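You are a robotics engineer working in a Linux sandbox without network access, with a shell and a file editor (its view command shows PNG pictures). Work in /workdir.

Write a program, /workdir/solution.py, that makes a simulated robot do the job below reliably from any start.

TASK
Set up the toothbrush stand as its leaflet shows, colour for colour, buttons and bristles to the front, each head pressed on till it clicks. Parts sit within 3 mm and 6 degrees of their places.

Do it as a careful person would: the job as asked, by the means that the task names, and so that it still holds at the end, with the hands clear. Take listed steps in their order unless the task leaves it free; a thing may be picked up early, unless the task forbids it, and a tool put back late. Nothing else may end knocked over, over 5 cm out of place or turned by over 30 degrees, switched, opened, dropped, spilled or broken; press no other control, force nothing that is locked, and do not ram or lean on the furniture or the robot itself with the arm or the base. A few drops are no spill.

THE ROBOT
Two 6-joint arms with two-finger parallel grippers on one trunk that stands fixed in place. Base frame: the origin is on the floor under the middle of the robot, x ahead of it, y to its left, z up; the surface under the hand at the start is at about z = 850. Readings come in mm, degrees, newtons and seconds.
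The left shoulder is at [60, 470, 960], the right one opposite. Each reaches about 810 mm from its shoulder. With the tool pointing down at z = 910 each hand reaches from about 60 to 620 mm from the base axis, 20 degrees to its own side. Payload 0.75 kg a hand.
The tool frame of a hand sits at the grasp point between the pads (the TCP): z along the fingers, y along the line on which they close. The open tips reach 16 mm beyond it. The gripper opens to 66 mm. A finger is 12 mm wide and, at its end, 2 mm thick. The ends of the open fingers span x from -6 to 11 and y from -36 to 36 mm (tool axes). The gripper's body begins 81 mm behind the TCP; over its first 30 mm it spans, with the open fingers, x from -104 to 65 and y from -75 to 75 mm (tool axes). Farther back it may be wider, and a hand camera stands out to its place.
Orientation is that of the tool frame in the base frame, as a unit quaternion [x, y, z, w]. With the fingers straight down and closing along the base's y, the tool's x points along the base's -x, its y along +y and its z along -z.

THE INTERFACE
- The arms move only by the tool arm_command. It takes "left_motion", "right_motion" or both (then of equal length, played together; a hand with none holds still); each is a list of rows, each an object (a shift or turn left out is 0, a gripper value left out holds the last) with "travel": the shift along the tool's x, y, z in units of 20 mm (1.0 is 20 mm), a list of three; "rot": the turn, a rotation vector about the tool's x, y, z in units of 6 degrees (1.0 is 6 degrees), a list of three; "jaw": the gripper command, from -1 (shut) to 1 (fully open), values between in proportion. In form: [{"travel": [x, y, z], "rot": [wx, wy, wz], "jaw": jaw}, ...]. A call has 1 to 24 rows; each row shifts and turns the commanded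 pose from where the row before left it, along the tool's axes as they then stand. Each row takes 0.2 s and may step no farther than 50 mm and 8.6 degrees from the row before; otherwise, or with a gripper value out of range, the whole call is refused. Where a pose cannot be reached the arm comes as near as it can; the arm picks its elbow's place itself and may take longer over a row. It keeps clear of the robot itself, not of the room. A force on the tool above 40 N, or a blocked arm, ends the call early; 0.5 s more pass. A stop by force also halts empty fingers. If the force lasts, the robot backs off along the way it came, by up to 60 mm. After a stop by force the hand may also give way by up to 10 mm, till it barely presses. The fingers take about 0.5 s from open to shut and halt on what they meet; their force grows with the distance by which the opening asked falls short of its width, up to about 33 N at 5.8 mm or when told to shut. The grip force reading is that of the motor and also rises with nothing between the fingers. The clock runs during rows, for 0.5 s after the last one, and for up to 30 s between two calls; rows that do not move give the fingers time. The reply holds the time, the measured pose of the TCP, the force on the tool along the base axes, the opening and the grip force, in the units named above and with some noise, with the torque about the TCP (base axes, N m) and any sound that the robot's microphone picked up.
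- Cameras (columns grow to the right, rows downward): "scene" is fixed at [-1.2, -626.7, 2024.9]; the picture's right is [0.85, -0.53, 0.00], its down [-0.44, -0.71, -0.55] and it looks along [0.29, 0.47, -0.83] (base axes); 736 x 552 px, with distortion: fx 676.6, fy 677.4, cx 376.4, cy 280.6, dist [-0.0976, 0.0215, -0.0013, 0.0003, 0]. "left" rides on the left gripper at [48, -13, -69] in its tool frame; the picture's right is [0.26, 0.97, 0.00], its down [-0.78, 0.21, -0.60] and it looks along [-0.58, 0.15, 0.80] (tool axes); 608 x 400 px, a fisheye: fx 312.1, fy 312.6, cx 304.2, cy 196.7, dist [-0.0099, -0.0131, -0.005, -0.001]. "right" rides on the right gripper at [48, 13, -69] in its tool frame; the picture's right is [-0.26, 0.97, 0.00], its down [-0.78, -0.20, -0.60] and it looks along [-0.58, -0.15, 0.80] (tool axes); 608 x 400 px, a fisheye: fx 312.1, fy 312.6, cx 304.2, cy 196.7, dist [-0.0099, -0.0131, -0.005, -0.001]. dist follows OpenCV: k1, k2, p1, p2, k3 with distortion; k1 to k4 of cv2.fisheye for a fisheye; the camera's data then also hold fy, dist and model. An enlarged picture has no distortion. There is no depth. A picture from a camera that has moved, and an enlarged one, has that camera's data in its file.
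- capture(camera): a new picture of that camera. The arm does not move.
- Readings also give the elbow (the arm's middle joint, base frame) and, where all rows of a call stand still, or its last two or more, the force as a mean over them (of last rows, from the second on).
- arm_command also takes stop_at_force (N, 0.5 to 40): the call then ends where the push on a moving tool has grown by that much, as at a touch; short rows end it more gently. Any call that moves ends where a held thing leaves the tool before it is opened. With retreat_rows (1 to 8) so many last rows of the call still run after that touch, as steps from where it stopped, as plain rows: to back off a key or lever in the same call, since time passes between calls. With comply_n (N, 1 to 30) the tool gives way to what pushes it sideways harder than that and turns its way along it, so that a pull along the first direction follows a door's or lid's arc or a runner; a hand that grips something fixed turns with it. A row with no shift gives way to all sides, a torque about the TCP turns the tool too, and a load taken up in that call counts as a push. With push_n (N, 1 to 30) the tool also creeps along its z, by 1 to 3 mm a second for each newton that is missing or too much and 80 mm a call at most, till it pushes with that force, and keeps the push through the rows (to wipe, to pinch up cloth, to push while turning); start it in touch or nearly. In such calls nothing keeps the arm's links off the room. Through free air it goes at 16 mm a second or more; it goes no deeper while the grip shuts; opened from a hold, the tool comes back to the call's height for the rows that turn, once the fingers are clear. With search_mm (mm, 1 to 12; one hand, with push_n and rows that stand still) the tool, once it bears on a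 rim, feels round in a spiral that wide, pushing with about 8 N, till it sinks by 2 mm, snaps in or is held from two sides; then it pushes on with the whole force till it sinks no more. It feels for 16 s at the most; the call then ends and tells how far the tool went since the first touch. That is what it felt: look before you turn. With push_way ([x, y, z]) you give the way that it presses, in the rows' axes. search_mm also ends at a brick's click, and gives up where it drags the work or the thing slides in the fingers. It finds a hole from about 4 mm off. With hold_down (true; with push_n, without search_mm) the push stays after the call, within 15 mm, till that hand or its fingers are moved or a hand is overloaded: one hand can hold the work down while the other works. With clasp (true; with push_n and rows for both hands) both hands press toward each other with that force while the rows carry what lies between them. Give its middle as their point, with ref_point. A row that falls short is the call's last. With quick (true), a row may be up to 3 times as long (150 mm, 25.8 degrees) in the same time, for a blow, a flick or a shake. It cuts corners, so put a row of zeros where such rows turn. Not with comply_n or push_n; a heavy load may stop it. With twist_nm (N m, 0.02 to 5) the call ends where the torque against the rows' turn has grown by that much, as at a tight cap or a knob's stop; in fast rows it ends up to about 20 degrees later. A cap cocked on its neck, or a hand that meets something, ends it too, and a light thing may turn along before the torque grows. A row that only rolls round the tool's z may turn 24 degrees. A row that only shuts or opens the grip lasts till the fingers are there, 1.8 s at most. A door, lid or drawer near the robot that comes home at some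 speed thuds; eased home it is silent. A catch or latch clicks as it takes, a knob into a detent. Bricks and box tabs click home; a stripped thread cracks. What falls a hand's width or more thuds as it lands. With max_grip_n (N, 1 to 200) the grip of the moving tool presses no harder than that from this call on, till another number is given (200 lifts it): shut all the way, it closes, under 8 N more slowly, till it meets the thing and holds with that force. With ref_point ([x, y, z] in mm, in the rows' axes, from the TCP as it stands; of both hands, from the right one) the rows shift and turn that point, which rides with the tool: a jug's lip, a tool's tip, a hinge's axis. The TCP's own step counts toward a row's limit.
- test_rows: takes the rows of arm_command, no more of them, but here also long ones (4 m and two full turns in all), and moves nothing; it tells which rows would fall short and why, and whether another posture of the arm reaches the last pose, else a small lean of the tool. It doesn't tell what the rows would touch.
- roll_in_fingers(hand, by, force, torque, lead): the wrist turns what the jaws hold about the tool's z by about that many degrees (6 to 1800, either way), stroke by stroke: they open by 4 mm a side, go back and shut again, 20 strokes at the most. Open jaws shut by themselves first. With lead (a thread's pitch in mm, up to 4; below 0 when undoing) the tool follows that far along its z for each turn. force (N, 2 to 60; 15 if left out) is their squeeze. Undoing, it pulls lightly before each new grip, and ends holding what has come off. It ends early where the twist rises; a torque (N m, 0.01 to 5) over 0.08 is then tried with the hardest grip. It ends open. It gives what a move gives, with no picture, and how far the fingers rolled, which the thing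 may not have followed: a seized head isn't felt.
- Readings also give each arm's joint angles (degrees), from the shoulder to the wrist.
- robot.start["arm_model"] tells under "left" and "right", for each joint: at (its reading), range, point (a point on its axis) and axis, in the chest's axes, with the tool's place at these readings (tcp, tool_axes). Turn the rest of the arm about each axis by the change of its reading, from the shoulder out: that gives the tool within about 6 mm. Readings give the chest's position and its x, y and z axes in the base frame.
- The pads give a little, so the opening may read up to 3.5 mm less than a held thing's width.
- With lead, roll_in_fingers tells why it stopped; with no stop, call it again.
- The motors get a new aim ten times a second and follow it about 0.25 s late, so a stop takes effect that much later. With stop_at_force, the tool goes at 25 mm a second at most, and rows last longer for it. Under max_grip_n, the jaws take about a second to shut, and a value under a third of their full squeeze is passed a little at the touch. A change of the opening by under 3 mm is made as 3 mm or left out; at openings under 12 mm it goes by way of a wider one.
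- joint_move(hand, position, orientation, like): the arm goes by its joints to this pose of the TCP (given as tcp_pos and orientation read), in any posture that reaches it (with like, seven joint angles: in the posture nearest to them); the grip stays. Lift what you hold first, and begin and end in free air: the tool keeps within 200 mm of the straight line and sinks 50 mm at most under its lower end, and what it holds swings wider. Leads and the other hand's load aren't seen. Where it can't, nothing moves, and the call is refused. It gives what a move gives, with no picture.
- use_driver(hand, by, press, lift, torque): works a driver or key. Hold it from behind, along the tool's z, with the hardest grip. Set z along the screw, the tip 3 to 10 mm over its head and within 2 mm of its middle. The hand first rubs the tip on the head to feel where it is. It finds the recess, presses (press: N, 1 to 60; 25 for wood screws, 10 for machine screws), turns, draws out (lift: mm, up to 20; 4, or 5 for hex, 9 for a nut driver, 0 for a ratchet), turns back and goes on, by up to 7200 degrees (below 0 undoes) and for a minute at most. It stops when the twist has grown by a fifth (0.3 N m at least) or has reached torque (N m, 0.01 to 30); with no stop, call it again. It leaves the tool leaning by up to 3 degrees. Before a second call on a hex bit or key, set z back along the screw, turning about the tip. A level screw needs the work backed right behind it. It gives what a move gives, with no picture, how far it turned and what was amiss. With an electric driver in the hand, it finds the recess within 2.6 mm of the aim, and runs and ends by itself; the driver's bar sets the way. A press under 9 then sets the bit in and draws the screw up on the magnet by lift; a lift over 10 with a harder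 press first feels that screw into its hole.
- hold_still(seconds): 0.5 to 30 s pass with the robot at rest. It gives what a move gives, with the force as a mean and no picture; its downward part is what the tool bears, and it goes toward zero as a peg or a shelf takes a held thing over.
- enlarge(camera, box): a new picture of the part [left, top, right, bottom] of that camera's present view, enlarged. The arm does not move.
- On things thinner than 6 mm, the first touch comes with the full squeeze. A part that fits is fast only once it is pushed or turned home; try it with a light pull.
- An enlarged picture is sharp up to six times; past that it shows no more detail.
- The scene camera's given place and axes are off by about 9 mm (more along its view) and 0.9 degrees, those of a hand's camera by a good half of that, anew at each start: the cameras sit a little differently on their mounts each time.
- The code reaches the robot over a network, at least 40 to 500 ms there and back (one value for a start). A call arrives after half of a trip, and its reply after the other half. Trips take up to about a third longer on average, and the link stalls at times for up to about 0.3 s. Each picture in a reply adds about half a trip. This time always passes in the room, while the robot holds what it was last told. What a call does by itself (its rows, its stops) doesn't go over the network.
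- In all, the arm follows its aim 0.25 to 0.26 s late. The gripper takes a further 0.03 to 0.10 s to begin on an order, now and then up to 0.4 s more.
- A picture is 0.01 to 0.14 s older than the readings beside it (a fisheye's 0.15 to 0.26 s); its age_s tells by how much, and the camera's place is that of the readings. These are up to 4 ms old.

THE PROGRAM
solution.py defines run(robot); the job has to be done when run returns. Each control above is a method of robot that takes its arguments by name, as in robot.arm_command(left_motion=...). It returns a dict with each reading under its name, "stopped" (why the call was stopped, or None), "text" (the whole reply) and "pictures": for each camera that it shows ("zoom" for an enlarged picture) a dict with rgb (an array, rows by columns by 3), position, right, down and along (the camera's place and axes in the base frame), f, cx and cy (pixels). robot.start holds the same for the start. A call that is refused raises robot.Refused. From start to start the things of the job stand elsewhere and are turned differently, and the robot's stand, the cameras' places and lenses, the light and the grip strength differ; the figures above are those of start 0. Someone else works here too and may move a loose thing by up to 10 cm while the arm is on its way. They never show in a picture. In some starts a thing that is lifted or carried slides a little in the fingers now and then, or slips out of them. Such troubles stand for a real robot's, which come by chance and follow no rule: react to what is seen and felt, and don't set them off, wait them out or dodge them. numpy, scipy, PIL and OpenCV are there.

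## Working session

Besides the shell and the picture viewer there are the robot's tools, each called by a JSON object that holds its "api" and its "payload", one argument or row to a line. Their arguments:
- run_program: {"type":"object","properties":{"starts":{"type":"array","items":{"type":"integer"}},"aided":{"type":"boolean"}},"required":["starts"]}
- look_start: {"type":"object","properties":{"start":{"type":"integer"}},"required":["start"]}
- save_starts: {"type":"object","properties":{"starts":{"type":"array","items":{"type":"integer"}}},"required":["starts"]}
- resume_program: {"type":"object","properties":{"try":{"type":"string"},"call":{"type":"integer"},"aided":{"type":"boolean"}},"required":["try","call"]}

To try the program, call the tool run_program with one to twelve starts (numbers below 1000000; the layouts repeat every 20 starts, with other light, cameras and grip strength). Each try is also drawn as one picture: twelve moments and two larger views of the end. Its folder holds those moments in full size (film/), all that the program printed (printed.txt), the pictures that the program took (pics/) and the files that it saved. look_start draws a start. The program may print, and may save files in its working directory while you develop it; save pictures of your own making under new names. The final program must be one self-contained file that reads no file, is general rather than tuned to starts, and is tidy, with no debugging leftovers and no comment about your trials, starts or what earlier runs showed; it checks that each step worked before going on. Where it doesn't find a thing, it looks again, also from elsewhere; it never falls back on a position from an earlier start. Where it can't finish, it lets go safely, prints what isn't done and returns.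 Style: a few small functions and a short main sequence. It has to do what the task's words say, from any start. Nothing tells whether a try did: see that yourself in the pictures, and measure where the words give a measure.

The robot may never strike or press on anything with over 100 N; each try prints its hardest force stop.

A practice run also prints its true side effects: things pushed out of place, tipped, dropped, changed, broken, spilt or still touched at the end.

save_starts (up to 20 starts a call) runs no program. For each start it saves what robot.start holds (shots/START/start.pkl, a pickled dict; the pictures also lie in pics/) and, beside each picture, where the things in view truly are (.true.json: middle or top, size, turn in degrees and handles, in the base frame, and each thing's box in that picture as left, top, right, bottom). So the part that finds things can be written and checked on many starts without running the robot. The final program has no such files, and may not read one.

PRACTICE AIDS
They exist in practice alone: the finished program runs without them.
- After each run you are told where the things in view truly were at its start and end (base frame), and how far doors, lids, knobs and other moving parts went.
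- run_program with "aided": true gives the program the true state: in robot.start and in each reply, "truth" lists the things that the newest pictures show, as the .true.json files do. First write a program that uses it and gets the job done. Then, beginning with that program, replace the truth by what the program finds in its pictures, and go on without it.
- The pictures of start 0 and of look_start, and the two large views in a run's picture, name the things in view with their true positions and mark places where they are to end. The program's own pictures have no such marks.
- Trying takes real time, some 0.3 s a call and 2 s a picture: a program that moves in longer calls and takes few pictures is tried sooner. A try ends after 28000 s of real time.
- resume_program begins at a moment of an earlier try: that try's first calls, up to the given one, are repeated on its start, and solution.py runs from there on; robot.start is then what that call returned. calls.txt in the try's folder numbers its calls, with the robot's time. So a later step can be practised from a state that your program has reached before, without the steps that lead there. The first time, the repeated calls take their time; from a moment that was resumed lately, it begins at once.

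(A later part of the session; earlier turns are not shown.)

```bash
cd /workdir; cat src/j_pick.py
```

```text
from i_base import *  # DEV

# ---------------------------------------------------------------- bringing a part to its place

class Way:
    """How a sort of part is handled.

    It is gripped at one of the heights and tilts, from one of the sides (azimuth: width), at a depth along the fingers.
    Its fit begins at the height entry over its seat, it is free of all at the height clear, and it is let go at drop.
    On the way in it may stray by play, it can be steered for the depth loose, and it is drawn to its host's back by nestle.
    Once in, it is urged on till it stays behind the aim by patience. Fingers nearer than least have lost it.
    """

    def __init__(self, heights, tilts, sides, entry, clear=None, drop=0.0, depth=7.0, aside=((0, 0, 0),) * 2, squeeze=200,
                 play=8, loose=4, nestle=0.0, patience=13, least=14, turns=False):
        self.heights, self.tilts, self.depth, self.aside, self.squeeze = heights, tilts, depth, aside, squeeze
        self.sides = sides if isinstance(sides, dict) else dict.fromkeys(range(0, 360, 10), sides)
        self.entry, self.clear, self.drop = entry, clear or entry, drop
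        self.play, self.loose, self.nestle, self.patience, self.least, self.turns = play, loose, nestle, patience, least, turns


WAYS = {"bar": Way([13], range(20, 56, 5), {0: 44, 90: 40, 180: 44, 270: 40}, 4.3, 8, depth=12, aside=((-42, 0, 0), (2.5, 32.5, 3.5))),
        "handle": Way([62, 80, 114], range(30, 71, 5), 27.8, 18, least=2, turns=True),
        "ring": Way([4.8], range(20, 56, 5), 22, 9, 29, drop=4, depth=11.5, squeeze=12, play=2, patience=7),
        "head": Way([16], range(35, 71, 5), {22.5 + 45 * k: 14.1 for k in range(8)}, 20, patience=10, least=3, turns=True),
        "cover": Way([17], range(10, 71, 5), dict.fromkeys(range(0, 360, 90), 20.6), 21.7, depth=9, squeeze=10, loose=22, nestle=2.2,
                     patience=8),
        "cup": Way([40, 60], range(30, 71, 5), 53, 7.7, squeeze=10),
        "tube": Way([29], range(40, 71, 5), 30.8, 15.5, squeeze=12, least=3),
        "floss": Way([30, 38], range(20, 66, 5), {0: 18, 90: 41.8, 180: 18, 270: 41.8}, 11.4, squeeze=20, least=10)}
HOPELESS = 14  # the cost of a grip that won't do
VANTAGES = (0, 45), (0, 45), (20, 60), (-25, 35), (0, 60), (35, 40), (-20, 60)  # turn and tilt of the watching hand, try by try


class Job:
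    """A part, the arm that brings it and its seat: on a host or, with no host, a spot in the room."""

    def __init__(self, world, arm, thing, host, seat):
        self.world, self.arm, self.thing, self.host, self.seat = world, arm, thing, host, seat
        self.way, self.helper, self.origin = WAYS[thing.name.split()[-1]], world.other(arm), thing.pose
        self.cost = self.plan()

    @property
    def goal(self):
        return self.host.pose @ self.seat if self.host else self.seat

    @property
    def snaps(self):
        return self.thing.shape is HEAD and self.host is not None

    @property
    def unclicked(self):
        return self.snaps and not self.arm.clicked

    def loosen_host(self, amount):
        if self.host:
            self.host.loosen(amount, amount)

    def hand(self, height):
        """The tool's pose that holds the part at a height over its seat."""
        return self.goal @ shift(z=height) @ inv(self.thing.local)

    def plan(self):
        """Choose the grip, and the turn of the part in its seat, that suit both ends of the way best.

        A part that is astray may be taken with the very fingertips; if its turn isn't known, it has to be stood up first.
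        """
        world, arm, thing, way = self.world, self.arm, self.thing, self.way
        if self.host and not thing.turn_known:
            return HOPELESS
        ends = settled(thing.pose), self.goal @ shift(z=way.drop)
        hosts = [self.host, world.base] if self.host else []
        others = world.obstacles([world.left, world.right, thing, *hosts])

        def grip(height, tilt, depth, side):
            return pose(rz(side * DEG)) @ aimed(way.aside[side % 180 > 0] + height * UP, 0, tilt * DEG) @ shift(-2.3, 0, -depth)

        @functools.cache
        def posture(end, *hold):
            T = ends[end] @ grip(*hold)
            path = [arm.reach(P) for P in (T, T @ shift(z=-20), T @ shift(z=-45), shift(z=way.clear - way.drop + 10) @ T)]
            if any(q is None for q in path) or abs(T[2, 1]) > 0.4:
                return path, np.inf
            return path, 3 * max(map(strain, path)) ** 2 + end * (max(55 - path[3][2] / DEG, 0) / 12) ** 2 + 10 * abs(T[2, 1])

        @functools.cache
        def crowding(end, width, *hold):
            path, floor = posture(end, *hold)[0], min(TRAY, apply(ends[end], thing.shape.points)[:, 2].min())
            own = [(thing.shape, ends[end])] + [(host.shape, host.pose) for host in hosts]
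            near, far = world.room(arm, path[:3], width, own, floor=floor).min(), world.room(arm, path, width, others, floor=0).min()
            return 3 * np.exp(-near / 2) + 5 * np.exp(-far / 5) + 8 * np.exp(-far / 1.5)

        choices, depths = [], [way.depth] + [way.depth + 3, 14.5] * thing.astray
        for height, tilt, depth, side in itertools.product(way.heights, way.tilts, depths, way.sides):
            failures = sum(hand is arm and abs(wrap(side - s, 360)) < 15 for hand, s in thing.failed_grips)
            oddness = ((tilt - np.mean(way.tilts)) / 40) ** 2 + (depth - way.depth) / 3 + failures
            for turn in range(0, 360, round(thing.kind.period / DEG) or 10):
                holds = (0, height, tilt, depth, side), (1, height, tilt, depth, (side + turn) % 360)
                choices.append((sum(posture(*h)[1] for h in holds) + oddness, holds, turn))
        best = HOPELESS, None, 0
        for cost, holds, turn in sorted(choices):
            if cost > best[0]:
                break
            width = min(way.sides[holds[0][-1]] + MARGIN, 66)
            best = min(best, (cost + sum(crowding(h[0], width, *h[1:]) for h in holds), holds, turn), key=lambda b: b[0])
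        self.chosen = best  # DEV
        if best[1]:
            self.side = best[1][0][-1]
            self.grip, self.width = grip(*best[1][0][1:]), way.sides[self.side]
            self.seat = self.seat @ pose(rz(best[2] * DEG))
        return best[0]

    def grasp(self):
        """Come up to the part along the fingers, looking on the way, and shut them on it."""
        world, arm, thing = self.world, self.arm, self.thing
        world.park(self.helper)
        arm.jaws(self.width + MARGIN)
        world.move(arm, settled(thing.pose) @ self.grip @ shift(z=-45))
        for back in (22, 0):
            if world.look(arm).seen[thing] is False and not thing.placed:
                raise Lost(f"the {thing.name} has moved")
            if arm.settle(settled(thing.pose) @ self.grip @ shift(z=-back), 1 + back / 10) > 7:
                raise Lost(f"the hand doesn't get to the {thing.name}")
        arm.jaws(0, max_grip_n=self.way.squeeze)
        note("grip", arm.width, self.width)  # DEV
        if not -6 < arm.width - self.width < 4:
            raise Lost(f"the fingers missed the {thing.name}")
        thing.attach(arm.tool)
        arm.held, arm.clicked, thing.placed, self.opening = thing, False, False, arm.width
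        thing.loosen(1, 1.5)

    def feel_held(self):
        """True if the fingers have closed further on the part."""
        if self.arm.width < self.way.least:
            raise Lost(f"the {self.thing.name} has slipped out")
        return self.arm.width < self.opening - 2.5

    def follow_held(self):
        """See how the part sits in the fingers."""
        if self.feel_held():
            self.world.view(self.arm).find_held(self.thing)
            self.opening = self.arm.width
        self.thing.slip(0.15)
        self.world.look(self.arm)

    def off(self):
        """Where the part's foot is, from its seat."""
        return self.thing.pose[:3, 3] - self.goal[:3, 3]

    def twist(self):
        return wrap(heading((inv(self.goal) @ self.thing.pose)[:, 0]), self.thing.kind.period or 1e-9)

    def funnel(self, height):
        """Where the foot should be at a height: on a slope that leads into the fit."""
        way = self.way
        aside = self.arm.slope(self.hand(way.entry))[:2] * max(height - way.entry - 1, 0)
        aside *= min(1, way.play / (norm(aside) + 1e-9))
        if self.host:
            aside += self.host.pose[:2, 1] * np.interp(way.entry - height, (4, 14), (0, way.nestle))
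        return np.r_[aside, height]

    def over(self, height):
        return shift(*self.funnel(height)) @ self.hand(0)

    def watch(self, point):
        """Enlarged views of a point from both hands: those of them that show the part."""
        self.arm.tool.forget(0.7, doubt(0.8, 0.3))
        self.thing.loosen(0.3, (0.8, 0.8, 0.6))
        self.loosen_host(0.2)
        views = [self.world.look(arm, point, 25 + self.thing.shape.high[0]) for arm in (self.arm, self.helper)]
        note("rel", offset(self.goal, self.thing.pose) / doubt(1, 1))  # DEV
        return [view for view in views if view.seen[self.thing]]

    def watch_mouth(self):
        return self.watch(apply(self.goal, (self.way.entry + 4) * UP))

    def watch_face(self):
        """The same views of the part's upper end, which tell its turn."""
        thing = self.thing
        thing.loosen(0, (0, 0, 2.5 * self.way.turns))
        views = self.watch(apply(thing.pose, 0.72 * thing.shape.high[2] * UP))
        if self.way.turns and not any([view.see_tufts(thing) for view in views]) and self.arm.held:
            for view in views:
                view.find_turn(thing)
        return views

    def bring(self):
        """Take the part over its seat; if it slips on the way, see how it hangs then and go on."""
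        self.follow_held()
        note("held", offset(inv(self.grip), self.thing.local) / doubt(1, 1))  # DEV
        try:
            self.world.move(self.arm, self.over(self.way.clear + 24))
        except Stuck:
            if not self.feel_held():
                raise
        if self.feel_held():
            self.bring()

    def post_helper(self, turn, tilt):
        """Have the other hand watch the seat from the side."""
        azimuth = heading(self.arm.tool.pose[:, 2]) + (self.arm.side * 90 + turn) * DEG
        mouth = apply(self.goal, self.way.entry * UP)
        self.world.visit(self.helper, self.world.viewpoints(self.helper, mouth, 250, azimuth, tilt * DEG, [self.thing, self.host]))

    def nudge(self, d):
        """Shift the hand a little; false if something holds it back hard."""
        return self.arm.slide(d) and self.arm.pressing < 27

    def centre(self):
        """Shift the part across the arm, where the waist's friction holds it back, till it is in line with its seat."""
        across = rz(self.arm.q[0])[:, 1]
        for _ in range(7):
            miss = (self.funnel(self.off()[2]) - self.off()) @ across
            if abs(miss) < 0.7 or not self.nudge(np.copysign(np.clip(abs(miss), 1, 2.5), miss) * across):
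                return

    def lower(self, height, step, patience=np.inf):
        """Come down to a height in steps; false if the part stays behind by more than patience."""
        lag, trace = 0, []
        for _ in range(20):
            if self.feel_held() or self.off()[2] <= height or lag > patience:
                break
            if 0.8 < self.off()[2] - self.way.entry < 11 and lag < 2:
                self.centre()
            now = self.off()
            aside = (self.funnel(now[2] - step) - self.funnel(now[2]) + 0.6 * (self.funnel(now[2]) - now)) * (1, 1, 0)
            if not self.nudge(aside * (now[2] > self.way.entry - self.way.loose) - step * UP):
                note("HARD", self.arm.pressing)  # DEV
                break
            lag = max(lag + step + self.off()[2] - now[2], 0) * (now[2] < self.way.entry + 2.5)
            trace.append(np.r_[rz(-self.arm.q[0]) @ self.off() - self.way.entry * UP, round(self.arm.pressing)])  # DEV
        note("lower", *trace)  # DEV
        return self.off()[2] <= height

    def enter(self):
        """Lower the part from over its seat; true if it goes in. A head is faced first, as it would turn its handle along."""
        world, arm, way = self.world, self.arm, self.way
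        arm.tool.forget(0.7, doubt(0.8, 0.3))
        self.follow_held()
        if world.look(self.helper).seen[world.base] is False and self.host:
            see_base(world, self.helper)
            world.park(self.helper)
            world.move(arm, self.over(way.clear + 24))
            self.post_helper(*VANTAGES[0])
        if self.snaps:
            self.align()
        arm.follow(arm.line(self.over(way.clear + 16), 3))
        self.lower(way.entry + 9, 4)
        arm.hang_free()
        self.watch_mouth()
        if self.lower(way.entry - 3.3, 2.5, 8):
            self.lower(12 if self.snaps else way.drop + 2.5, 3.5, way.patience)
        note("down", offset(self.goal, self.thing.pose) / doubt(1, 1), arm.force)  # DEV
        return self.is_in()

    def is_in(self):
        if self.goal[2, 3] > TABLE + 100:
            self.loosen_host(0.6)
        highest = 16 if self.snaps else min(self.way.drop + 4.2, self.way.entry - 1.3)
        return bool(self.watch_mouth()) and norm(self.off()[:2]) < 6 and self.off()[2] < highest

    def align(self):
        """Turn the part, at the height where it is, to face the front."""
        for _ in range(3):
            self.watch_face()
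            if abs(self.twist()) < 1.3 * DEG:
                return
            self.arm.follow(self.arm.line(self.over(self.off()[2]), 3), free=False)

    def press(self):
        """Push straight down, harder and harder, till it clicks."""
        arm, q = self.arm, self.arm.q
        point, aim, trim, start = self.thing.pose[:3, 3], arm.aim, np.zeros(6), arm.tool.pose
        for force in (5, 10, 14, 18, 22, 26, 30):
            trim += 0.7 * (arm.joints(shift(z=arm.tool.pose[2, 3] - start[2, 3]) @ start) - arm.q)
            done = arm.clicked or arm.send(arm.rows(np.linspace(arm.aim, aim + arm.give(q, -force * UP, point) + trim, 4)[1:]) + [{}])
            note("press", force, offset(self.goal, self.thing.pose) / doubt(1, 1), arm.force, arm.width)  # DEV
            if arm.clicked or not done or self.off()[2] < -4:
                break
        arm.send(arm.rows(np.linspace(arm.aim, arm.q - arm.sag(arm.q) + arm.bias, 6)[1:]) + [{}])

    def seat_it(self):
        """Face or press the part as its sort needs; true if it may be let go."""
        if not self.snaps:
            if self.way.turns and self.host:
                self.align()
            self.lower(self.way.drop + 0.3, 1.2, 2.5)
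            return True
        self.watch_face()
        if abs(self.twist()) > 4.5 * DEG:
            return False
        self.lower(2.5, 3.5, 7)
        self.press()
        return self.arm.clicked or self.is_in()

    def release(self):
        arm, thing = self.arm, self.thing
        arm.follow([arm.q], free=False)
        arm.jaws(self.width + MARGIN)
        thing.reset(self.host, self.seat @ pose(rz(self.twist()), 4 * UP * self.unclicked), doubt(1.5, (2.5, 2.5, 3)))
        arm.held, thing.placed, thing.astray = None, self.host is not None, self.host is None
        arm.follow(arm.line(arm.tool.pose @ shift(z=-50)))
        self.loosen_host(0.4)

    def insert(self, is_in=False):
        for vantage in VANTAGES:
            self.post_helper(*vantage)
            if (is_in or self.enter()) and self.seat_it():
                return self.release()
            note("AGAIN")  # DEV
            self.arm.follow(self.arm.line(self.over(self.way.clear + 24)))
            self.thing.slip(0.25)
            is_in = False
        raise Stuck(f"the {self.thing.name} doesn't go in")

    def sits(self):
        """Look whether the part sits as it should."""
        seen = self.world.look(self.arm).seen[self.thing]
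        seen = bool(self.watch_face()) or seen
        note("END", self.thing.name, seen, self.arm.clicked, offset(self.goal, self.thing.pose) / doubt(1, 1))  # DEV
        note("truth", self)  # DEV
        if self.snaps and self.arm.clicked:
            return True
        if not seen:
            raise Lost(f"the {self.thing.name} isn't in its place")
        straight = abs(self.twist()) < 3.5 * DEG and lean(inv(self.goal) @ self.thing.pose) < 4 * DEG
        return not self.snaps and straight and norm(self.off()) < 2.4 and self.off()[2] < self.way.entry / 3

    def check(self):
        """Take the part again and set it right as long as it doesn't sit well; a head is then pressed by its neck."""
        if self.unclicked:
            self.grip, self.width = shift(z=11) @ self.grip, 13
        for _ in range(3 if self.snaps else 2):
            if self.sits():
                return
            self.grasp()
            self.post_helper(*VANTAGES[0])
            self.watch_mouth()
            self.arm.follow(self.arm.line(self.over(9 if self.snaps else self.off()[2]), 3), free=False)
            self.insert(is_in=True)
        if not self.sits() and self.snaps:
            raise Lost("the head hasn't clicked")

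    def give_up(self):
        """Open the hand and draw it back from a part that isn't where it should be."""
        arm, thing = self.arm, self.thing
        if arm.held:
            below = self.goal if norm(self.off()[:2]) < 10 else shift(*thing.pose[:2, 3], TRAY)
            thing.reset(None, below, doubt(2, 2))
            thing.turn_known = thing.turn_known and not self.way.turns
        elif thing.placed:
            thing.loosen(3, 15)
        thing.attach(None)
        thing.astray = thing.astray or thing.placed or arm.held is thing
        arm.held, thing.placed = None, False
        arm.jaws(self.width + MARGIN)
        arm.follow(arm.line(shift(z=15) @ arm.tool.pose @ shift(z=-40)))

    def do(self):
        """True if the part got to its seat; if not, the hand is empty again."""
        note("plan", self.thing.name, self.arm.hand, round(self.cost, 1), self.chosen[1:])  # DEV
        try:
            self.grasp()
            self.arm.follow(self.arm.line(shift(z=35) @ self.arm.tool.pose))
            note("lifted", self)  # DEV
            self.bring()
            self.insert()
            if self.host:
                self.check()
            note("mark", self.world, self.thing.name)  # DEV
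            return True
        except Stuck as trouble:
            print(f"Once more: {trouble}.")
            note("LOST", trouble)  # DEV
            self.thing.failed_grips.append((self.arm, self.side))
            if self.arm.held and not isinstance(trouble, Lost):
                self.host, self.seat = None, settled(self.origin)
                self.world.park(self.helper)
                self.bring()
                self.insert()
            elif isinstance(trouble, Lost) or self.thing.placed and self.unclicked:
                self.give_up()
            return self.thing.placed
```

```bash
cd /workdir; cat src/g_plan.py src/i_base.py src/h_survey.py
```

```text
from f_world import *  # DEV

# ---------------------------------------------------------------- keeping clear

def balls(low, high, radius):
    """Balls (x, y, z, r) that fill a box."""
    ticks = [np.linspace(a + radius - 2, b - radius + 2, int((b - a - 2 * radius + 4) / radius / 1.4) + 2) for a, b in zip(low, high)]
    return np.array([(*p, radius) for p in itertools.product(*ticks)])


def finger_balls(side):
    ends = np.vstack([finger(side, False), finger(side, True)[4:]]).reshape(-1, 4, 3)
    corners = np.vstack([np.linspace(a, b, int((a[0, 2] - b[0, 2]) / 5) + 1, endpoint=False) for a, b in zip(ends, ends[1:])])
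    points = np.concatenate([corners, (corners + corners[:, [1, 3, 0, 2]]) / 2], 1).reshape(-1, 3)
    return np.c_[points, np.zeros(len(points))]


FINGERS = finger_balls(1), finger_balls(-1)
GRIPPER = np.vstack([balls(*box) for box in BOXES])
RIM = TABLE + 12  # all but the fingers stays above the rims of the trays
SIGHT = np.array([-np.sin(15 * DEG), 0, np.cos(15 * DEG)])  # the way past the fingers from a hand's camera


class Stuck(Exception):
    """Something can't be done."""


class Lost(Stuck):
    """A part isn't where it was thought to be."""


class World:
    """The arms, the things around them, and ways between them."""

    def __init__(self, robot):
        names = ["base"] + [name for name in KINDS if name not in ("base", "head", "cover")] + ["head", "cover"] * 3
        self.robot, self.belief, self.fixtures = robot, Belief(len(names) + 7), []
        self.left, self.right = Arm(robot, "left", self.belief), Arm(robot, "right", self.belief)
        self.things = [Thing(self.belief, name, KINDS[name]) for name in names]
        self.base, self.probe = self.things[0], Frame(self.belief)

    def named(self, word):
        return [thing for thing in self.things if word in thing.name]

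    def other(self, arm):
        return self.right if arm is self.left else self.left

    def obstacles(self, skip):
        hands = [part for arm in (self.left, self.right) if arm not in skip for part in arm.parts()]
        return self.fixtures + hands + [(t.shape, t.pose) for t in self.things if t.known and t not in skip]

    def room(self, arm, path, width, obstacles, load=None, floor=TABLE + 5):
        """The clearance, up to 25 mm, of the arm and its load (points in the tool's axes) at each step of a path."""
        hand = np.vstack([f + (0, side * width / 2, 0, 0) for f, side in zip(FINGERS, (1, -1))] + [GRIPPER])
        if load is not None:
            hand = np.vstack([hand, np.c_[load, np.zeros(len(load))]])
        points = []
        for q in path:
            T, joints, _ = linkage(arm.shoulder, q + arm.chain.errors)
            points.append(np.vstack([apply(T @ arm.tool.local, hand[:, :3]), np.linspace(joints[3], joints[2], 7)]))
        points, radii = np.array(points), np.r_[hand[:, 3], 45, 50, np.full(5, 38)]
        gaps = np.minimum(points[..., 2] - np.where(radii > 0, RIM + radii, floor), 25)
        for shape, T in obstacles:
            local = apply(inv(T), points)
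            near = (np.abs(local - shape.middle) - (shape.high - shape.middle)).max(2) - radii < 25
            if near.any():
                gaps[near] = np.minimum(gaps[near], shape.distance(local[near]) - radii[np.nonzero(near)[1]])
        return gaps.min(1)

    def route(self, arm, goal):
        """Corners of a clear way to the joint angles goal, if any: straight if that will do, else aside and over."""
        load = apply(arm.held.local, arm.held.shape.paint[0]) if arm.held else None
        obstacles, ends = self.obstacles([arm, arm.held]), [arm.truly(q) for q in (arm.q, goal)]
        first, last = self.room(arm, [arm.q, goal], arm.width, obstacles, load, TABLE)
        lowest, best = min(T[2, 3] for T in ends), (-12, None)

        def via(T, aside, top):
            home = arm.shoulder[:2] - T[:2, 3]
            d = (0 * home, -50 * T[:2, 2], (-70, 0), -110 * T[:2, 2], (-130, 0), 130 * home / norm(home))[aside]
            tries = (arm.reach(shift(*d, z) @ T) for z in np.arange(max(top - T[2, 3], 0), -1, -20))
            return next(([q] for q in tries if q is not None), [])

        for out, back, rise in sorted(itertools.product(range(6), range(6), (0, 40, 90, 150, 220, 290)), key=lambda c: np.dot(c, (40, 40, 1))):
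            corners = [arm.q, *via(ends[0], out, lowest + rise), *via(ends[1], back, lowest + rise), goal]
            path = np.vstack([np.linspace(a, b, int(np.abs(a - b).max() / (2 * DEG)) + 2) for a, b in zip(corners, corners[1:])])
            run = np.cumsum(np.r_[0, norm(np.diff([arm.place(q)[:3, 3] for q in path], axis=0))])
            needed = np.minimum(20, np.minimum(first + 0.15 * run, last + 0.15 * (run[-1] - run)))
            spare = (self.room(arm, path, arm.width, obstacles, load, TABLE) - needed).min()
            if spare > best[0]:
                best = spare, [b for a, b in zip(corners, corners[1:]) if np.abs(a - b).max() > 0.2 * DEG or b is goal]
            if spare > -2:
                break
        self.spare = best[0]  # DEV
        return best[1]

    def visit(self, arm, poses):
        """Go to the first of the poses to which there is a clear way; false if there is none."""
        corners = next(filter(None, (self.route(arm, arm.joints(T)) for T in itertools.islice(poses, 12))), None)
        if corners and not arm.follow(arm.sweep(corners)):
            raise Stuck(f"the {arm.hand} arm was stopped on its way")
        return bool(corners)

    def move(self, arm, T):
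        if not self.visit(arm, [T]):
            raise Stuck(f"the {arm.hand} arm has no clear way")

    def park(self, arm):
        T = aimed((260, 490 * arm.side, 1190), 0, 10 * DEG)
        if arm.miss(T) > 40:
            self.move(arm, T)
        if np.abs(arm.bias).max() > 1.6 * DEG:
            arm.rest()

    def viewpoints(self, arm, point, distance, azimuth, tilt, skip=()):
        """Clear poses from which the camera sees a point, the nearest to a wanted direction first."""
        obstacles = self.obstacles([arm, arm.held])
        turns = itertools.product(np.arange(-90, 91, 15), np.arange(-60, 61, 10), (1, 1.25, 1.5))
        for a, t, far in sorted(turns, key=lambda c: np.hypot(c[0] / 2, c[1]) + 60 * c[2]):
            T = aimed((0, 0, 0), azimuth + a * DEG, tilt + t * DEG)
            T[:3, 3] = point - apply(T, arm.mount[:3, 3] + far * distance * SIGHT)
            q, eye = arm.reach(T), apply(T, arm.mount[:3, 3])
            if q is None or strain(q) > 1 or self.room(arm, [q], arm.width, obstacles)[0] < 20:
                continue
            if not any(shape.hides(apply(inv(S), [point]), apply(inv(S), eye), 3)[0] for shape, S in self.obstacles([arm, *skip])):
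                yield T

    def view(self, arm, around=None, radius=0):
        """A picture from a hand's camera: all that it sees, or enlarged around a point."""
        if around is None:
            return View(self, arm, self.robot.capture(camera=arm.hand)["pictures"][arm.hand])
        at, lens = apply(inv(arm.camera.pose), around), arm.lens
        half = np.clip(lens.focal[0] * radius / norm(at), 45, 190)
        middle = lens.project(at).clip(half, lens.size - 1 - half)
        box = np.r_[middle - half, middle + half].round().astype(int).tolist()
        return View(self, arm, self.robot.enlarge(camera=arm.hand, box=box)["pictures"]["zoom"])

    def look(self, arm, around=None, radius=0):
        """Take a picture and follow all things in it; view.seen tells which are there and which are not."""
        view = self.view(arm, around, radius)
        note("shot", self)  # DEV
        view.seen = {t: view.track(t) for t in sorted(self.things, key=lambda t: -t.shape.radius) if t.known}
        note("view", view)  # DEV
        return view


def strain(q):
    """How awkward a posture is: 0 at ease, over 1 near a limit or a singular wrist."""
    elbow, roll, pitch = q[2:5] / DEG
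    return max((45 - elbow) / 18, (35 - pitch) / 18, (pitch - 100) / 17, (abs(roll) - 100) / 45, 0)
from h_survey import *  # DEV

# ---------------------------------------------------------------- facing the base towards the robot

FACING = -np.pi / 2
MARGIN = 14  # how much wider than a part the jaws open
DRAG, DOWN = 10.0, 2.5  # N that it takes to slide the base, and that keep the fingers from riding up


def across(at, height, side, tilt):
    """The hand in the base's axes, with its lowest corners across a pocket."""
    return aimed((*at, DECK + height), side * DEG, tilt * DEG) @ shift(-7.2, 0, -16.5)


def best_hold(world, holds, width, poses, leads):
    """The arm, hold and path that take the base through most of the poses; the hand turns ahead by the leads."""
    others, best = world.obstacles([world.left, world.right, world.base]), (2, None)

    def free(arm, T, hand):
        q = arm.reach(T @ hand)
        return q is not None and strain(q) < 0.7 and world.room(arm, [q], width, others)[0] > 4

    for arm, hold in itertools.product((world.left, world.right), holds):
        hands = [shift(z=45) @ hold] + [pose(rz(lead) @ hold[:3, :3], hold[:3, 3]) for lead in leads]
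        steps = list(itertools.takewhile(lambda s: free(arm, *s), zip(poses[:1] + poses, hands)))
        path = [arm.joints(T @ hand) for T, hand in steps]
        if path:
            merit = len(path) - max(map(strain, path)) - 10 * abs(lean(hold) - 155 * DEG)
            best = max(best, (merit, (arm, hold, path[1:])), key=lambda b: b[0])
    if not best[1]:
        raise Stuck("the base's pockets are out of reach")
    return best[1]


def take_hold(world, arm, hold, span):
    """Shut the fingers on a pocket of that span; false if it isn't there."""
    world.park(world.other(arm))
    arm.jaws(span + MARGIN)
    world.move(arm, shift(z=45) @ world.base.pose @ hold)
    for height in (16, 0):
        if world.look(arm).seen[world.base] is False:
            return False
        arm.settle(shift(z=height) @ world.base.pose @ hold, 1.2, 3)
    arm.jaws(0, max_grip_n=200)
    note("grip", arm.width)  # DEV
    return abs(arm.width - span) < 5


def stroke(world, holds, span, poses, leads, push):
    """Take the base through the poses for as long as the fingers keep their hold, then look where it has got to."""
    arm, hold, path = best_hold(world, holds, span + MARGIN, poses, leads)
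    note("stroke", arm.hand, round(heading(hold[:, 2]) / DEG), round(180 - lean(hold) / DEG), len(path), len(poses))  # DEV
    if take_hold(world, arm, hold, span):
        level = arm.tool.pose[2, 3]
        for steps in np.array_split(np.arange(len(path)), len(path) // 3 + 1):
            part = [path[k] for k in steps]
            done = arm.follow(part, [arm.give(q, push - DOWN * UP, arm.place(q)[:3, 3]) for q in part], free=False)
            note("drag", steps[-1], arm.width, round(arm.tool.pose[2, 3] - level, 1), (inv(arm.place(part[-1])) @ arm.read)[:3, 3], arm.force)  # DEV
            if not done or abs(arm.width - span) > 9 or arm.tool.pose[2, 3] > level + 7:
                break
        world.base.reset(None, poses[steps[-1]], doubt((8, 8, 0.3), (0.1, 0.1, 8)))
        arm.follow([arm.q], free=False)
    arm.jaws(span + MARGIN)
    arm.follow(arm.line(shift(z=50) @ arm.tool.pose, 12))
    see_base(world, arm)


def see_base(world, arm):
    for azimuth in (-40, -10, -70):
        view = sees(world, arm, world.base.middle, 300, azimuth * arm.side * DEG, 20 * DEG, world.things)
        if view.seen[world.base] or view.find(world.base):
            note("base", world.base.pose[:3, 3], heading(world.base.pose[:, 0]) / DEG)  # DEV
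            return
    raise Stuck("the base isn't to be seen")


def slide_base(world, to):
    """Draw the base to a place by the tube's socket."""
    holds = [across(TUBE_AT, 5, side, tilt) for side in range(0, 360, 20) for tilt in (15, 25, 35, 45)]
    for _ in range(4):
        way = to - world.base.pose[:3, 3]
        if norm(way) < 16:
            return
        poses = [shift(*way * s) @ world.base.pose for s in np.linspace(0, 1, int(norm(way) / 6) + 3)]
        stroke(world, holds, 39.6, poses, np.zeros(len(poses)), DRAG * way / norm(way))


def turn_base(world):
    """Turn the base to face the robot, with the fingers on the floss pocket like a spanner on a nut."""
    holds = [across(FLOSS_AT, 1.5, side, tilt) for side in (0, 180) for tilt in (10, 18, 25, 32, 40)]
    for _ in range(14):
        turn = wrap(FACING - heading(world.base.pose[:, 0]))
        if abs(turn) < 8 * DEG:
            return
        slide_base(world, world.pivot)
        turn = wrap(FACING - heading(world.base.pose[:, 0]))
        turns = np.r_[np.zeros(4), np.linspace(0, min(abs(turn), 60 * DEG), int(min(abs(turn) / DEG, 60) / 4) + 2)]
        leads = np.minimum(np.minimum(5 * np.arange(len(turns)), 20) * DEG + turns / 2, 32 * DEG)
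        poses = [world.base.pose @ pose(rz(np.sign(turn) * a)) for a in turns]
        stroke(world, holds, 25.5, poses, np.sign(turn) * leads, 0 * UP)
from g_plan import *  # DEV

# ---------------------------------------------------------------- finding things

def sees(world, arm, point, distance, azimuth, tilt, skip=()):
    world.visit(arm, world.viewpoints(arm, point, distance, azimuth, tilt, skip))
    return world.look(arm)


def find_fingers(world, view):
    """Tie a camera to the fingers that it shows."""
    jaws = world.probe
    jaws.reset(view.arm.tool, np.eye(4), doubt(0.25, 0.2))
    jaws.shape = view.jaws
    fit, J = view.fit(jaws, [])
    note("track", view, jaws, fit)  # DEV
    if fit.edges > 0.55:
        world.belief.absorb(fit, J)


def calibrate(world, arm):
    """Find the base and view it from several sides, which tells how the arm truly stands."""
    base, side = world.base, arm.side
    for x, y, azimuth in ((420, 0, -35), (440, -70, -35), (400, 70, -20), (480, 0, -60), (370, -60, -10)):
        view = sees(world, arm, np.array([x, y * side, TABLE]), 370, azimuth * side * DEG, 10 * DEG, world.things)
        found = view.seen.get(base) or view.find(base)
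        note("view", view)  # DEV
        if found:
            break
    else:
        raise Stuck("the base isn't to be seen")
    for distance, azimuth, tilt in ((300, -65, 0), (290, -35, 35), (300, 5, 15)):
        view = sees(world, arm, base.middle, distance, azimuth * side * DEG, tilt * DEG, [base])
    find_fingers(world, view)


def survey(world, arm, things):
    """Search an arm's side of the table till the things are found."""
    for x, y, azimuth, tilt in ((440, 250, -10, 10), (420, 360, 10, 10), (350, 220, -20, 0), (520, 270, -50, 0), (380, 70, -30, 0),
                                (520, 350, 20, 10), (330, 340, 20, 10), (430, 470, 0, 0), (500, 150, -30, 20), (400, 280, 45, 25)):
        missing = [t for t in things if not t.known]
        if not missing:
            return
        world.park(world.other(arm))
        view = sees(world, arm, np.array([x, y * arm.side, TABLE]), 370, azimuth * arm.side * DEG, tilt * DEG, world.things)
        for thing in missing:
            view.find(thing)
        note("view", view)  # DEV


def furnish(world):
    """Work out from the parts where the trays' collars and the leaflet stand, and where the base has room."""
    if not all(thing.known for thing in world.things):
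        raise Stuck("not all parts are to be seen")
    handles, heads = (np.array(sorted((t.pose[:3, 3] for t in world.named(word)), key=lambda p: p[1])) for word in ("handle", "head"))
    trays = [pose(rz(heading(row[2] - row[0]) - np.pi / 2), (*row.mean(0)[:2], TRAY)) for row in (handles, heads)]
    world.fixtures += [(COLLAR, shift(x, y, TABLE)) for x, y, _ in [*handles, apply(trays[1], (154, -33, 0))]]
    world.spots = np.vstack([apply(trays[0], [(-72, y, 0) for y in (-60, 0, 60)]),
                             apply(trays[1], [(x, y, 0) for x in (-15, 40, 95) for y in (-90, -30, 30, 75)])])
    world.bar_spot = trays[0] @ pose(rz(np.pi / 2), (-72, 0, 0))
    x, left, right = np.median(handles[:, 0]), handles[0, 1] - 46, heads[2, 1] + 42
    middle, spare = (left + right) / 2, max((left - right) / 2 - BASE.radius - 14, 0)
    y = np.clip(-25, middle - spare, middle + spare)
    world.pivot, world.site = np.array([x - 20, middle, TABLE]), np.array([x - 80, y, TABLE])
    world.fixtures.append((LEAFLET, shift(max(x + 140, apply(world.base.pose, BASE.points)[:, 0].max()), middle, TABLE)))


def locate(world, thing):
    """Look at a part from near by, and from other sides till it is clear where it is and which way it faces."""
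    thing.loosen((3, 3, 0.3), (0.2, 0.2, 3))
    for azimuth, tilt in ((-10, 35), (-45, 35), (25, 35), (-70, 35), (55, 35), (0, -40), (-110, 40), (100, 40), (-50, -40)):
        arm = world.left if thing.middle[1] > world.site[1] else world.right
        world.park(world.other(arm))
        view = sees(world, arm, thing.middle, 230, azimuth * arm.side * DEG, tilt * DEG, [thing])
        if view.seen[thing]:
            if not thing.turn_known and not lies(thing.pose):
                world.look(arm, thing.middle, thing.shape.radius).find_turn(thing)
            if thing.turn_known or lies(thing.pose):
                return
        elif view.seen[thing] is False or thing.astray:
            thing.known = False
            view.find(thing)
            note("view", view)  # DEV
            for hand in (arm, world.other(arm)):
                survey(world, hand, [thing])
            note("MOVED", thing.name, thing.known, thing.pose[:3, 3], thing.pose[:3, 2])  # DEV
            if not thing.known:
                break
    raise Stuck(f"the {thing.name} isn't clearly to be seen")
```

```bash
cd /workdir; cat src/c_parts.py; sed -n 1,140p src/d_see.py
```

```text
from b_solid import *  # DEV

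# ---------------------------------------------------------------- the kit (mm; z up from the foot, front towards -y)

def turned(colour, *profile, **options):
    return Solid(lathe(*profile, **options), colour, creases=False)


def sleeve(colour, inner, outer, z0, z1, at=(0, 0)):
    return Solid(lathe((outer, z0), (outer, z1), at=at), colour, [lathe((inner, z0), (inner, z1), at=at)])


def fence(x, y, wall, z1, at):
    return Solid(block(x + wall, y + wall, DECK, z1, at), "grey", [block(x, y, DECK, z1, at)])


def oval(x, y, z):
    return lathe((1, z)) * (x, y, 1)


def handle_shape(colour):
    button = [(x, -y, z) for x, z, _ in lathe((5.05, 0), at=(0, 98), n=20) for y in (np.sqrt(14 ** 2 - x ** 2), 14.7)]
    return Shape(Solid(lathe((13, 0), (13.9, 0.9), (13.9, 123.5), (11, 136)), colour),
                 turned(colour, (6.45, 136), (6.45, 144.1), (5.55, 145)),
                 turned("steel", (2.15, 145), (2.15, 164.3), (1.55, 164.9), n=16),
                 Solid(button, "button", creases=False))


def finger(side, rear):
    """The end of a finger, or all of it, when the jaws are shut."""
    sections = [(16.5, -2.6, 7.2, 0, 1.6), (-30, -19.4, 16.1, 4.6, 22.5)]
    if rear:
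        sections = [(-27, -18.8, 16, 4, 21.7), (-45, -27, 27, 5.5, 26), (-55, -30, 28, 6, 26), (-78, -24, 21, 6, 26)]
    return np.array([(x, side * y, z) for z, x0, x1, y0, y1 in sections for x in (x0, x1) for y in (y0, y1)])


@functools.lru_cache(8)
def jaws_shape(width):
    return Shape(*[Solid(finger(side, rear) + (0, side * width / 2, 0), "" if rear else "black", creases=False)
                   for side in (1, -1) for rear in (False, True)])


BOXES = [((-38, -76, -100), (20, 76, -71), 12), ((10, -25, -108), (34, 25, -86), 10), ((30, -22, -92), (65, 22, -69), 9),
         ((-104, -22, -140), (-40, 22, -90), 14), ((-38, -40, -135), (20, 40, -100), 16), ((-32, -32, -225), (32, 32, -135), 24)]
PALM = Shape(*[Solid(list(itertools.product(*zip(low, high)))) for low, high, _ in BOXES])
DECK = 22.0
ROW, CUP_AT, TUBE_AT, FLOSS_AT = (0, 27.9), (-78, -28.9), (0, -30), (75, -30)
BASE = Shape(Solid(block(120, 60, 1.8, DECK, fillet=4.3), "cream", creases=False),
             fence(96.05, 23.1, 2.75, 26.3, ROW), fence(22.1, 10.1, 2.65, 33.4, FLOSS_AT),
             sleeve("grey", 25, 28, DECK, 29.7, CUP_AT), sleeve("grey", 16.6, 19.8, DECK, 37.5, TUBE_AT),
             *[turned("grey", (3.95, DECK), (3.95, 28.5), (3.15, 29.3), at=(x, ROW[1]), n=20) for x in (-65, 0, 65)])
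BAR = Shape(Solid(block(95, 22, 0, 18), "teal", [lathe((14.45, 0), (14.45, 18), at=(x, 0)) for x in (-65, 0, 65)]))
HEAD = Shape(turned("white", (7.65, 0), (7.65, 20.9), (4.05, 36)), turned("white", (3.65, 36), (3.65, 57), n=20),
             Solid(block(6.1, 3.1, 54.8, 76, (0, 0.55), 2.5), "white", creases=False),
             Solid(block(4.8, 4.5, 57.1, 74.3, (0, -6.5)), "white", creases=False),
             Solid(block(1.6, 4.6, 56.9, 74.5, (0, -6.6)), "bristle", creases=False), error=doubt(0.12, (0.1, 0.1, 3)))
BLUE_TUFTS = np.array([(x, y, z) for x in (-1.2, 0, 1.2)
                       for y, z in [(-11.25, z) for z in np.linspace(58.8, 73.3, 5)] + [(y, 74.55) for y in (-4, -7, -10)]])
TUFTS = Shape(*[Solid([(x + u, y, z + v) for v, u, _ in lathe((1.5, 0), n=6) for y in (-11.5, -11.45)], colour, creases=False)
                for x, colour in ((-3.8, "white"), (0, "bristle"), (3.8, "white")) for z in 58.45 + 3 * np.arange(6)],
              error=doubt((0.05, 0.7, 0.7), 0.1))
COVER = Shape(Solid(block(10.3, 10.3, 0, 23.7), "slate", creases=False))
CUP = Shape(Solid(lathe((24, 0), (28, 80), n=48), "orange", [lathe((21.3, 3), (25.2, 80), n=48)]))
TUBE = Shape(turned("mint", (16, 0), (16, 19.1)), Solid(oval(15.4, 15.4, 19.1).tolist() + oval(15.4, 15.4, 24.9).tolist(), "white"),
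             Solid(np.vstack([oval(15.4, 15.4, 24.9), oval(19.7, 9.8, 69.2)]), "mint"),
             Solid(np.vstack([oval(19.7, 9.8, 69.2), oval(23.6, 0.8, 124)]), "white"))
TUBE_SIDE = Shape(*TUBE.solids, error=doubt(0.12, (0.1, 0.1, 12)))  # only a view from above tells the tube's turn
FLOSS = Shape(Solid(block(20.9, 9, 0, 48, fillet=4.9), "purple", creases=False), error=doubt(0.35, 0.3))
COLLAR = Shape(Solid(lathe((19, 0), (19, 19), n=12)))
LEAFLET = Shape(Solid([(x, y, z) for x, z in ((0, 0), (0, 10), (110, 330), (200, 330), (200, 0)) for y in (-240, 240)]))


class Kind:
    """A sort of part: its shape, the turn after which it looks the same (0 if any), how many turns a search tries,
    how well its edges and colours have to show for a find, at which turns about its axis it may lie,
    and how many of its ends can be told apart."""

    def __init__(self, shape, period, tries, edges, colour, rolls=(), ends=2, level=TABLE + 4):
        self.shape, self.period, self.tries = shape, period * DEG, tries
        self.edges, self.colour, self.rolls, self.ends, self.level = edges, colour, rolls, ends, level

    def rests(self, astray):
        """The ways in which it may stand or, once it is astray, lie, with its middle over the origin."""
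        turns = [rz(self.period * k / self.tries - np.pi / 2) for k in range(self.tries)]
        if not astray:
            return [pose(R, self.level * UP) for R in turns]
        ways = np.pi * np.linspace(0.5, 0.5 + self.ends, 2 * self.ends * int(self.shape.radius / 8 + 4), endpoint=False)
        turns += [rz(way) @ ry(np.pi / 2) @ rz(roll * DEG) for way in ways for roll in self.rolls]
        body = self.shape.solids[0]
        return [pose(R, (*-(R @ body.middle)[:2], TABLE + 4 - (body.points @ R[2]).min())) for R in turns]


KINDS = {"base": Kind(BASE, 360, 48, 0.62, 0.4, level=TABLE), "bar": Kind(BAR, 180, 15, 0.72, 0.35),
         "cup": Kind(CUP, 0, 1, 0.7, 0.25, [0]), "tube": Kind(TUBE, 180, 6, 0.68, 0.3, [90]), "floss": Kind(FLOSS, 180, 6, 0.7, 0.45, [90], 1),
         "cover": Kind(COVER, 90, 3, 0.76, 0.48), "head": Kind(HEAD, 360, 6, 0.67, 0.55, [22.5, 157.5, 202.5, 270, 337.5]),
         **{f"{c} handle": Kind(handle_shape(c), 360, 1, 0.55, 0.6, [0]) for c in ("white", "black", "pink")},
         **{f"{c} ring": Kind(Shape(sleeve(c, 6.75, 11, 0, 8.8)), 0, 1, 0.68, 0.16, [0], 1, TABLE + 10) for c in ("blue", "yellow", "green")}}
from c_parts import *  # DEV

# ---------------------------------------------------------------- pictures

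OPPONENTS = np.float32([[0.3, 0.9, -0.45], [0.5, -0.9, -0.45], [0.2, 0, 0.9]])


def likeness(tones, wanted):
    return 1 / (1 + ((((tones - wanted) / (0.3, 0.09, 0.09)) ** 2).sum(-1) / 6) ** 2)


class Picture:
    """A picture with its lens, and the edges in it."""

    def __init__(self, data):
        self.rgb = data["rgb"]
        self.place = pose(np.array([data["right"], data["down"], data["along"]]).T, data["position"])
        self.place[:3, :3] = rot(rotvec(self.place))
        self.fisheye, self.dist = data.get("model") == "fisheye", data.get("dist")
        self.focal = np.array([data["f"], data.get("fy", data["f"])])
        self.centre = np.array([data["cx"], data["cy"]])
        self.size = np.array(self.rgb.shape[1::-1])
        self.light = self.rgb.astype(np.float32) + 30
        self.tones = np.log(self.light) @ OPPONENTS
        self.smooth = cv2.GaussianBlur(self.tones, (0, 0), 0.7)
        self.cache = {}

    def project(self, points):
        """Pixels of points given in the camera's axes."""
        xy, z = points[..., :2], points[..., 2:]
        if not self.fisheye:
            return self.centre + self.focal * xy / np.maximum(z, 1e-3)
        r = norm(xy)[..., None] + 1e-9
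        t = np.arctan2(r, z)
        return self.centre + self.focal * xy / r * t * np.polyval([*self.dist[::-1], 1], np.minimum(t, 1.2) ** 2)

    def holds(self, pixels, margin=3):
        inside = ((pixels > margin) & (pixels < self.size - 1 - margin)).all(-1)
        if self.fisheye:
            inside &= norm((pixels - self.centre) / self.focal) < 0.97
        return inside

    def tones_at(self, pixels):
        u, v = np.moveaxis((pixels + 0.5).clip(0, self.size - 1).astype(int), -1, 0)
        return self.smooth[v, u]

    def match(self, pixels, tones):
        return likeness(self.tones_at(pixels), tones)

    def edge_maps(self, level):
        """Edge strength across each of eight directions, spread over 2 ** level pixels."""
        if level not in self.cache:
            step = 2 ** max(level - 1, 0)
            tones = self.tones if level < 2 else cv2.GaussianBlur(self.tones, (0, 0), step / 3)[::step, ::step]
            gx, gy = (cv2.Sobel(tones, -1, i, 1 - i, scale=1 / 8) for i in (1, 0))
            xx, xy, yy = (cv2.transform(a * b, np.ones((1, 3))) for a, b in ((gx, gx), (gx, gy), (gy, gy)))
            maps = []
            for a in np.arange(8) * np.pi / 8:
                c, s = np.float32([np.cos(a), np.sin(a)])
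                across = c * c * xx + 2 * c * s * xy + s * s * yy
                strength = across / (xx + yy + 0.03 ** 2) * (across / (xx + yy + 1e-9)) ** 2
                if level:
                    strength = cv2.dilate(strength, np.ones((3, 3), np.uint8))
                maps.append(cv2.GaussianBlur(strength, (0, 0), 1.0 if level else 0.7))
            self.cache[level] = np.array(maps), step
        return self.cache[level]

    def profiles(self, pixels, normals, reach):
        """The light along each normal, in half-pixel steps."""
        steps = np.arange(-2 * reach, 2 * reach + 1) / 2
        light = 0
        for side in (-1.5, 0, 1.5):
            at = (pixels + side * normals[:, ::-1] * (1, -1))[:, None] + steps[:, None] * normals[:, None]
            light = light + cv2.remap(self.light, at.astype(np.float32), None, cv2.INTER_CUBIC, borderMode=cv2.BORDER_REPLICATE) / 3
        return steps, light.clip(20)


class Outline:
    """Points on the edges of a shape that a picture should show, with the shape at T in the camera's axes."""

    def __init__(self, shape, T, picture, screens=(), count=500):
        eye = inv(T)[:3, 3]
        facing = shape.sides[..., :3] @ eye + shape.sides[..., 3] > 0
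        rim = (facing[:, 0] != facing[:, 1]) & shape.outer
        edges = np.flatnonzero((rim | shape.sharp & (facing[:, 0] | ~shape.outer)) & shape.painted)
        a, b = shape.ends[edges, 0], shape.ends[edges, 1]
        pieces = np.ceil(norm(b - a) / 8).astype(int)
        part = np.arange(pieces.sum()) - np.repeat(np.cumsum(pieces) - pieces, pieces)
        edges, way = np.repeat(edges, pieces), np.repeat((b - a) / pieces[:, None], pieces, 0)
        a = np.repeat(a, pieces, 0) + way * part[:, None]
        ua, ub = picture.project(apply(T, a)), picture.project(apply(T, a + way))
        near = picture.holds(ua, -20) & picture.holds(ub, -20) | picture.holds((ua + ub) / 2)
        length = norm(ub - ua) * near
        run = np.cumsum(length)
        self.spacing = max(run[-1] / count, 1.5)
        at = np.arange(self.spacing / 2, run[-1], self.spacing)
        i = np.searchsorted(run, at)
        points = a[i] + way[i] * (1 - (run[i] - at) / length[i])[:, None]
        bare = ~shape.hides(points, eye)
        seen = bare & in_sight(points, T, picture, screens)
        self.share = seen.sum() / max(bare.sum(), 1) * (norm(way) @ near) / norm(way).sum()
        self.picture, self.points, self.edge = picture, points[seen], edges[i[seen]]
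        self.way = way[i[seen]] / norm(way[i[seen]])[:, None]
        self.out = shape.sides[self.edge, :, :3].sum(1)
        self.rim, self.tones, self.round = rim[self.edge], shape.tones[self.edge], shape.round[self.edge]
        self.place(T)

    def place(self, T):
        """Pixels, outward normals and how the pixels move with a nudge of the shape."""
        near = self.picture.project(apply(T, self.points[:, None] + 0.01 * np.eye(4, 3, -1)))
        self.pixels, slope = near[:, 0], (near[:, 1:] - near[:, :1]).transpose(0, 2, 1) / 0.01
        self.motion = np.concatenate([slope, np.cross(self.points[:, None], slope)], 2)
        self.motion[self.round, :, 5] = 0
        along, out = (np.einsum("nij,nj->ni", slope, v) for v in (self.way, self.out))
        normals = along[:, ::-1] * (1, -1) / (norm(along)[:, None] + 1e-9)
        self.normals = normals * np.where((normals * out).sum(1) < 0, -1, 1)[:, None]
        self.rate = np.einsum("ni,nij->nj", self.normals, self.motion)

    def scores(self, nudges, level):
        """How well the outline lies on edges, with its own colours inside, after each nudge."""
        maps, step = self.picture.edge_maps(level)
        some = slice(None, None, len(self.points) // 100 + 1)
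        at = self.pixels[some] + np.tensordot(nudges, self.motion[some], (1, 2))
        u, v = np.moveaxis((at / step + 0.5).clip(0, np.array(maps.shape[:0:-1]) - 1).astype(int), -1, 0)
        way = np.round(heading(self.normals[some].T) * 8 / np.pi).astype(int) % 8
        inner = at[:, ::3] - (2 + step / 2) * self.normals[some][::3]
        return maps[way, v, u].mean(1) + 0.3 * self.picture.match(inner, self.tones[some][::3]).mean(1)

    def misses(self, sigma):
        """Distance along each normal to the likeliest edge, and the trust in it."""
        steps, light = self.picture.profiles(self.pixels, self.normals, int(np.ceil(2.5 * sigma)) + 2)
        strength = norm((light[:, 2:] - light[:, :-2]) / light.mean(1, keepdims=True) @ OPPONENTS)
        left, mid, right, steps = strength[:, 2:-4], strength[:, 3:-3], strength[:, 4:-2], steps[4:-4]
        match = likeness(np.log(light[:, :-8]) @ OPPONENTS, self.tones[:, None])
        worth = (mid >= left) * (mid > right) * mid / (mid + 0.06) * np.exp(-0.5 * (steps / sigma) ** 2)
        worth *= np.where(self.rim[:, None], 0.4 + 0.6 * match, 1)
        n, k = np.arange(len(mid)), worth.argmax(1)
        left, mid, right = left[n, k], mid[n, k], right[n, k]
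        miss = steps[k] + 0.25 * ((left - right) / (left - 2 * mid + right - 1e-9)).clip(-1, 1)
        return miss, (worth[n, k] > 0) * mid ** 4 / (mid ** 4 + 0.05 ** 4)
```

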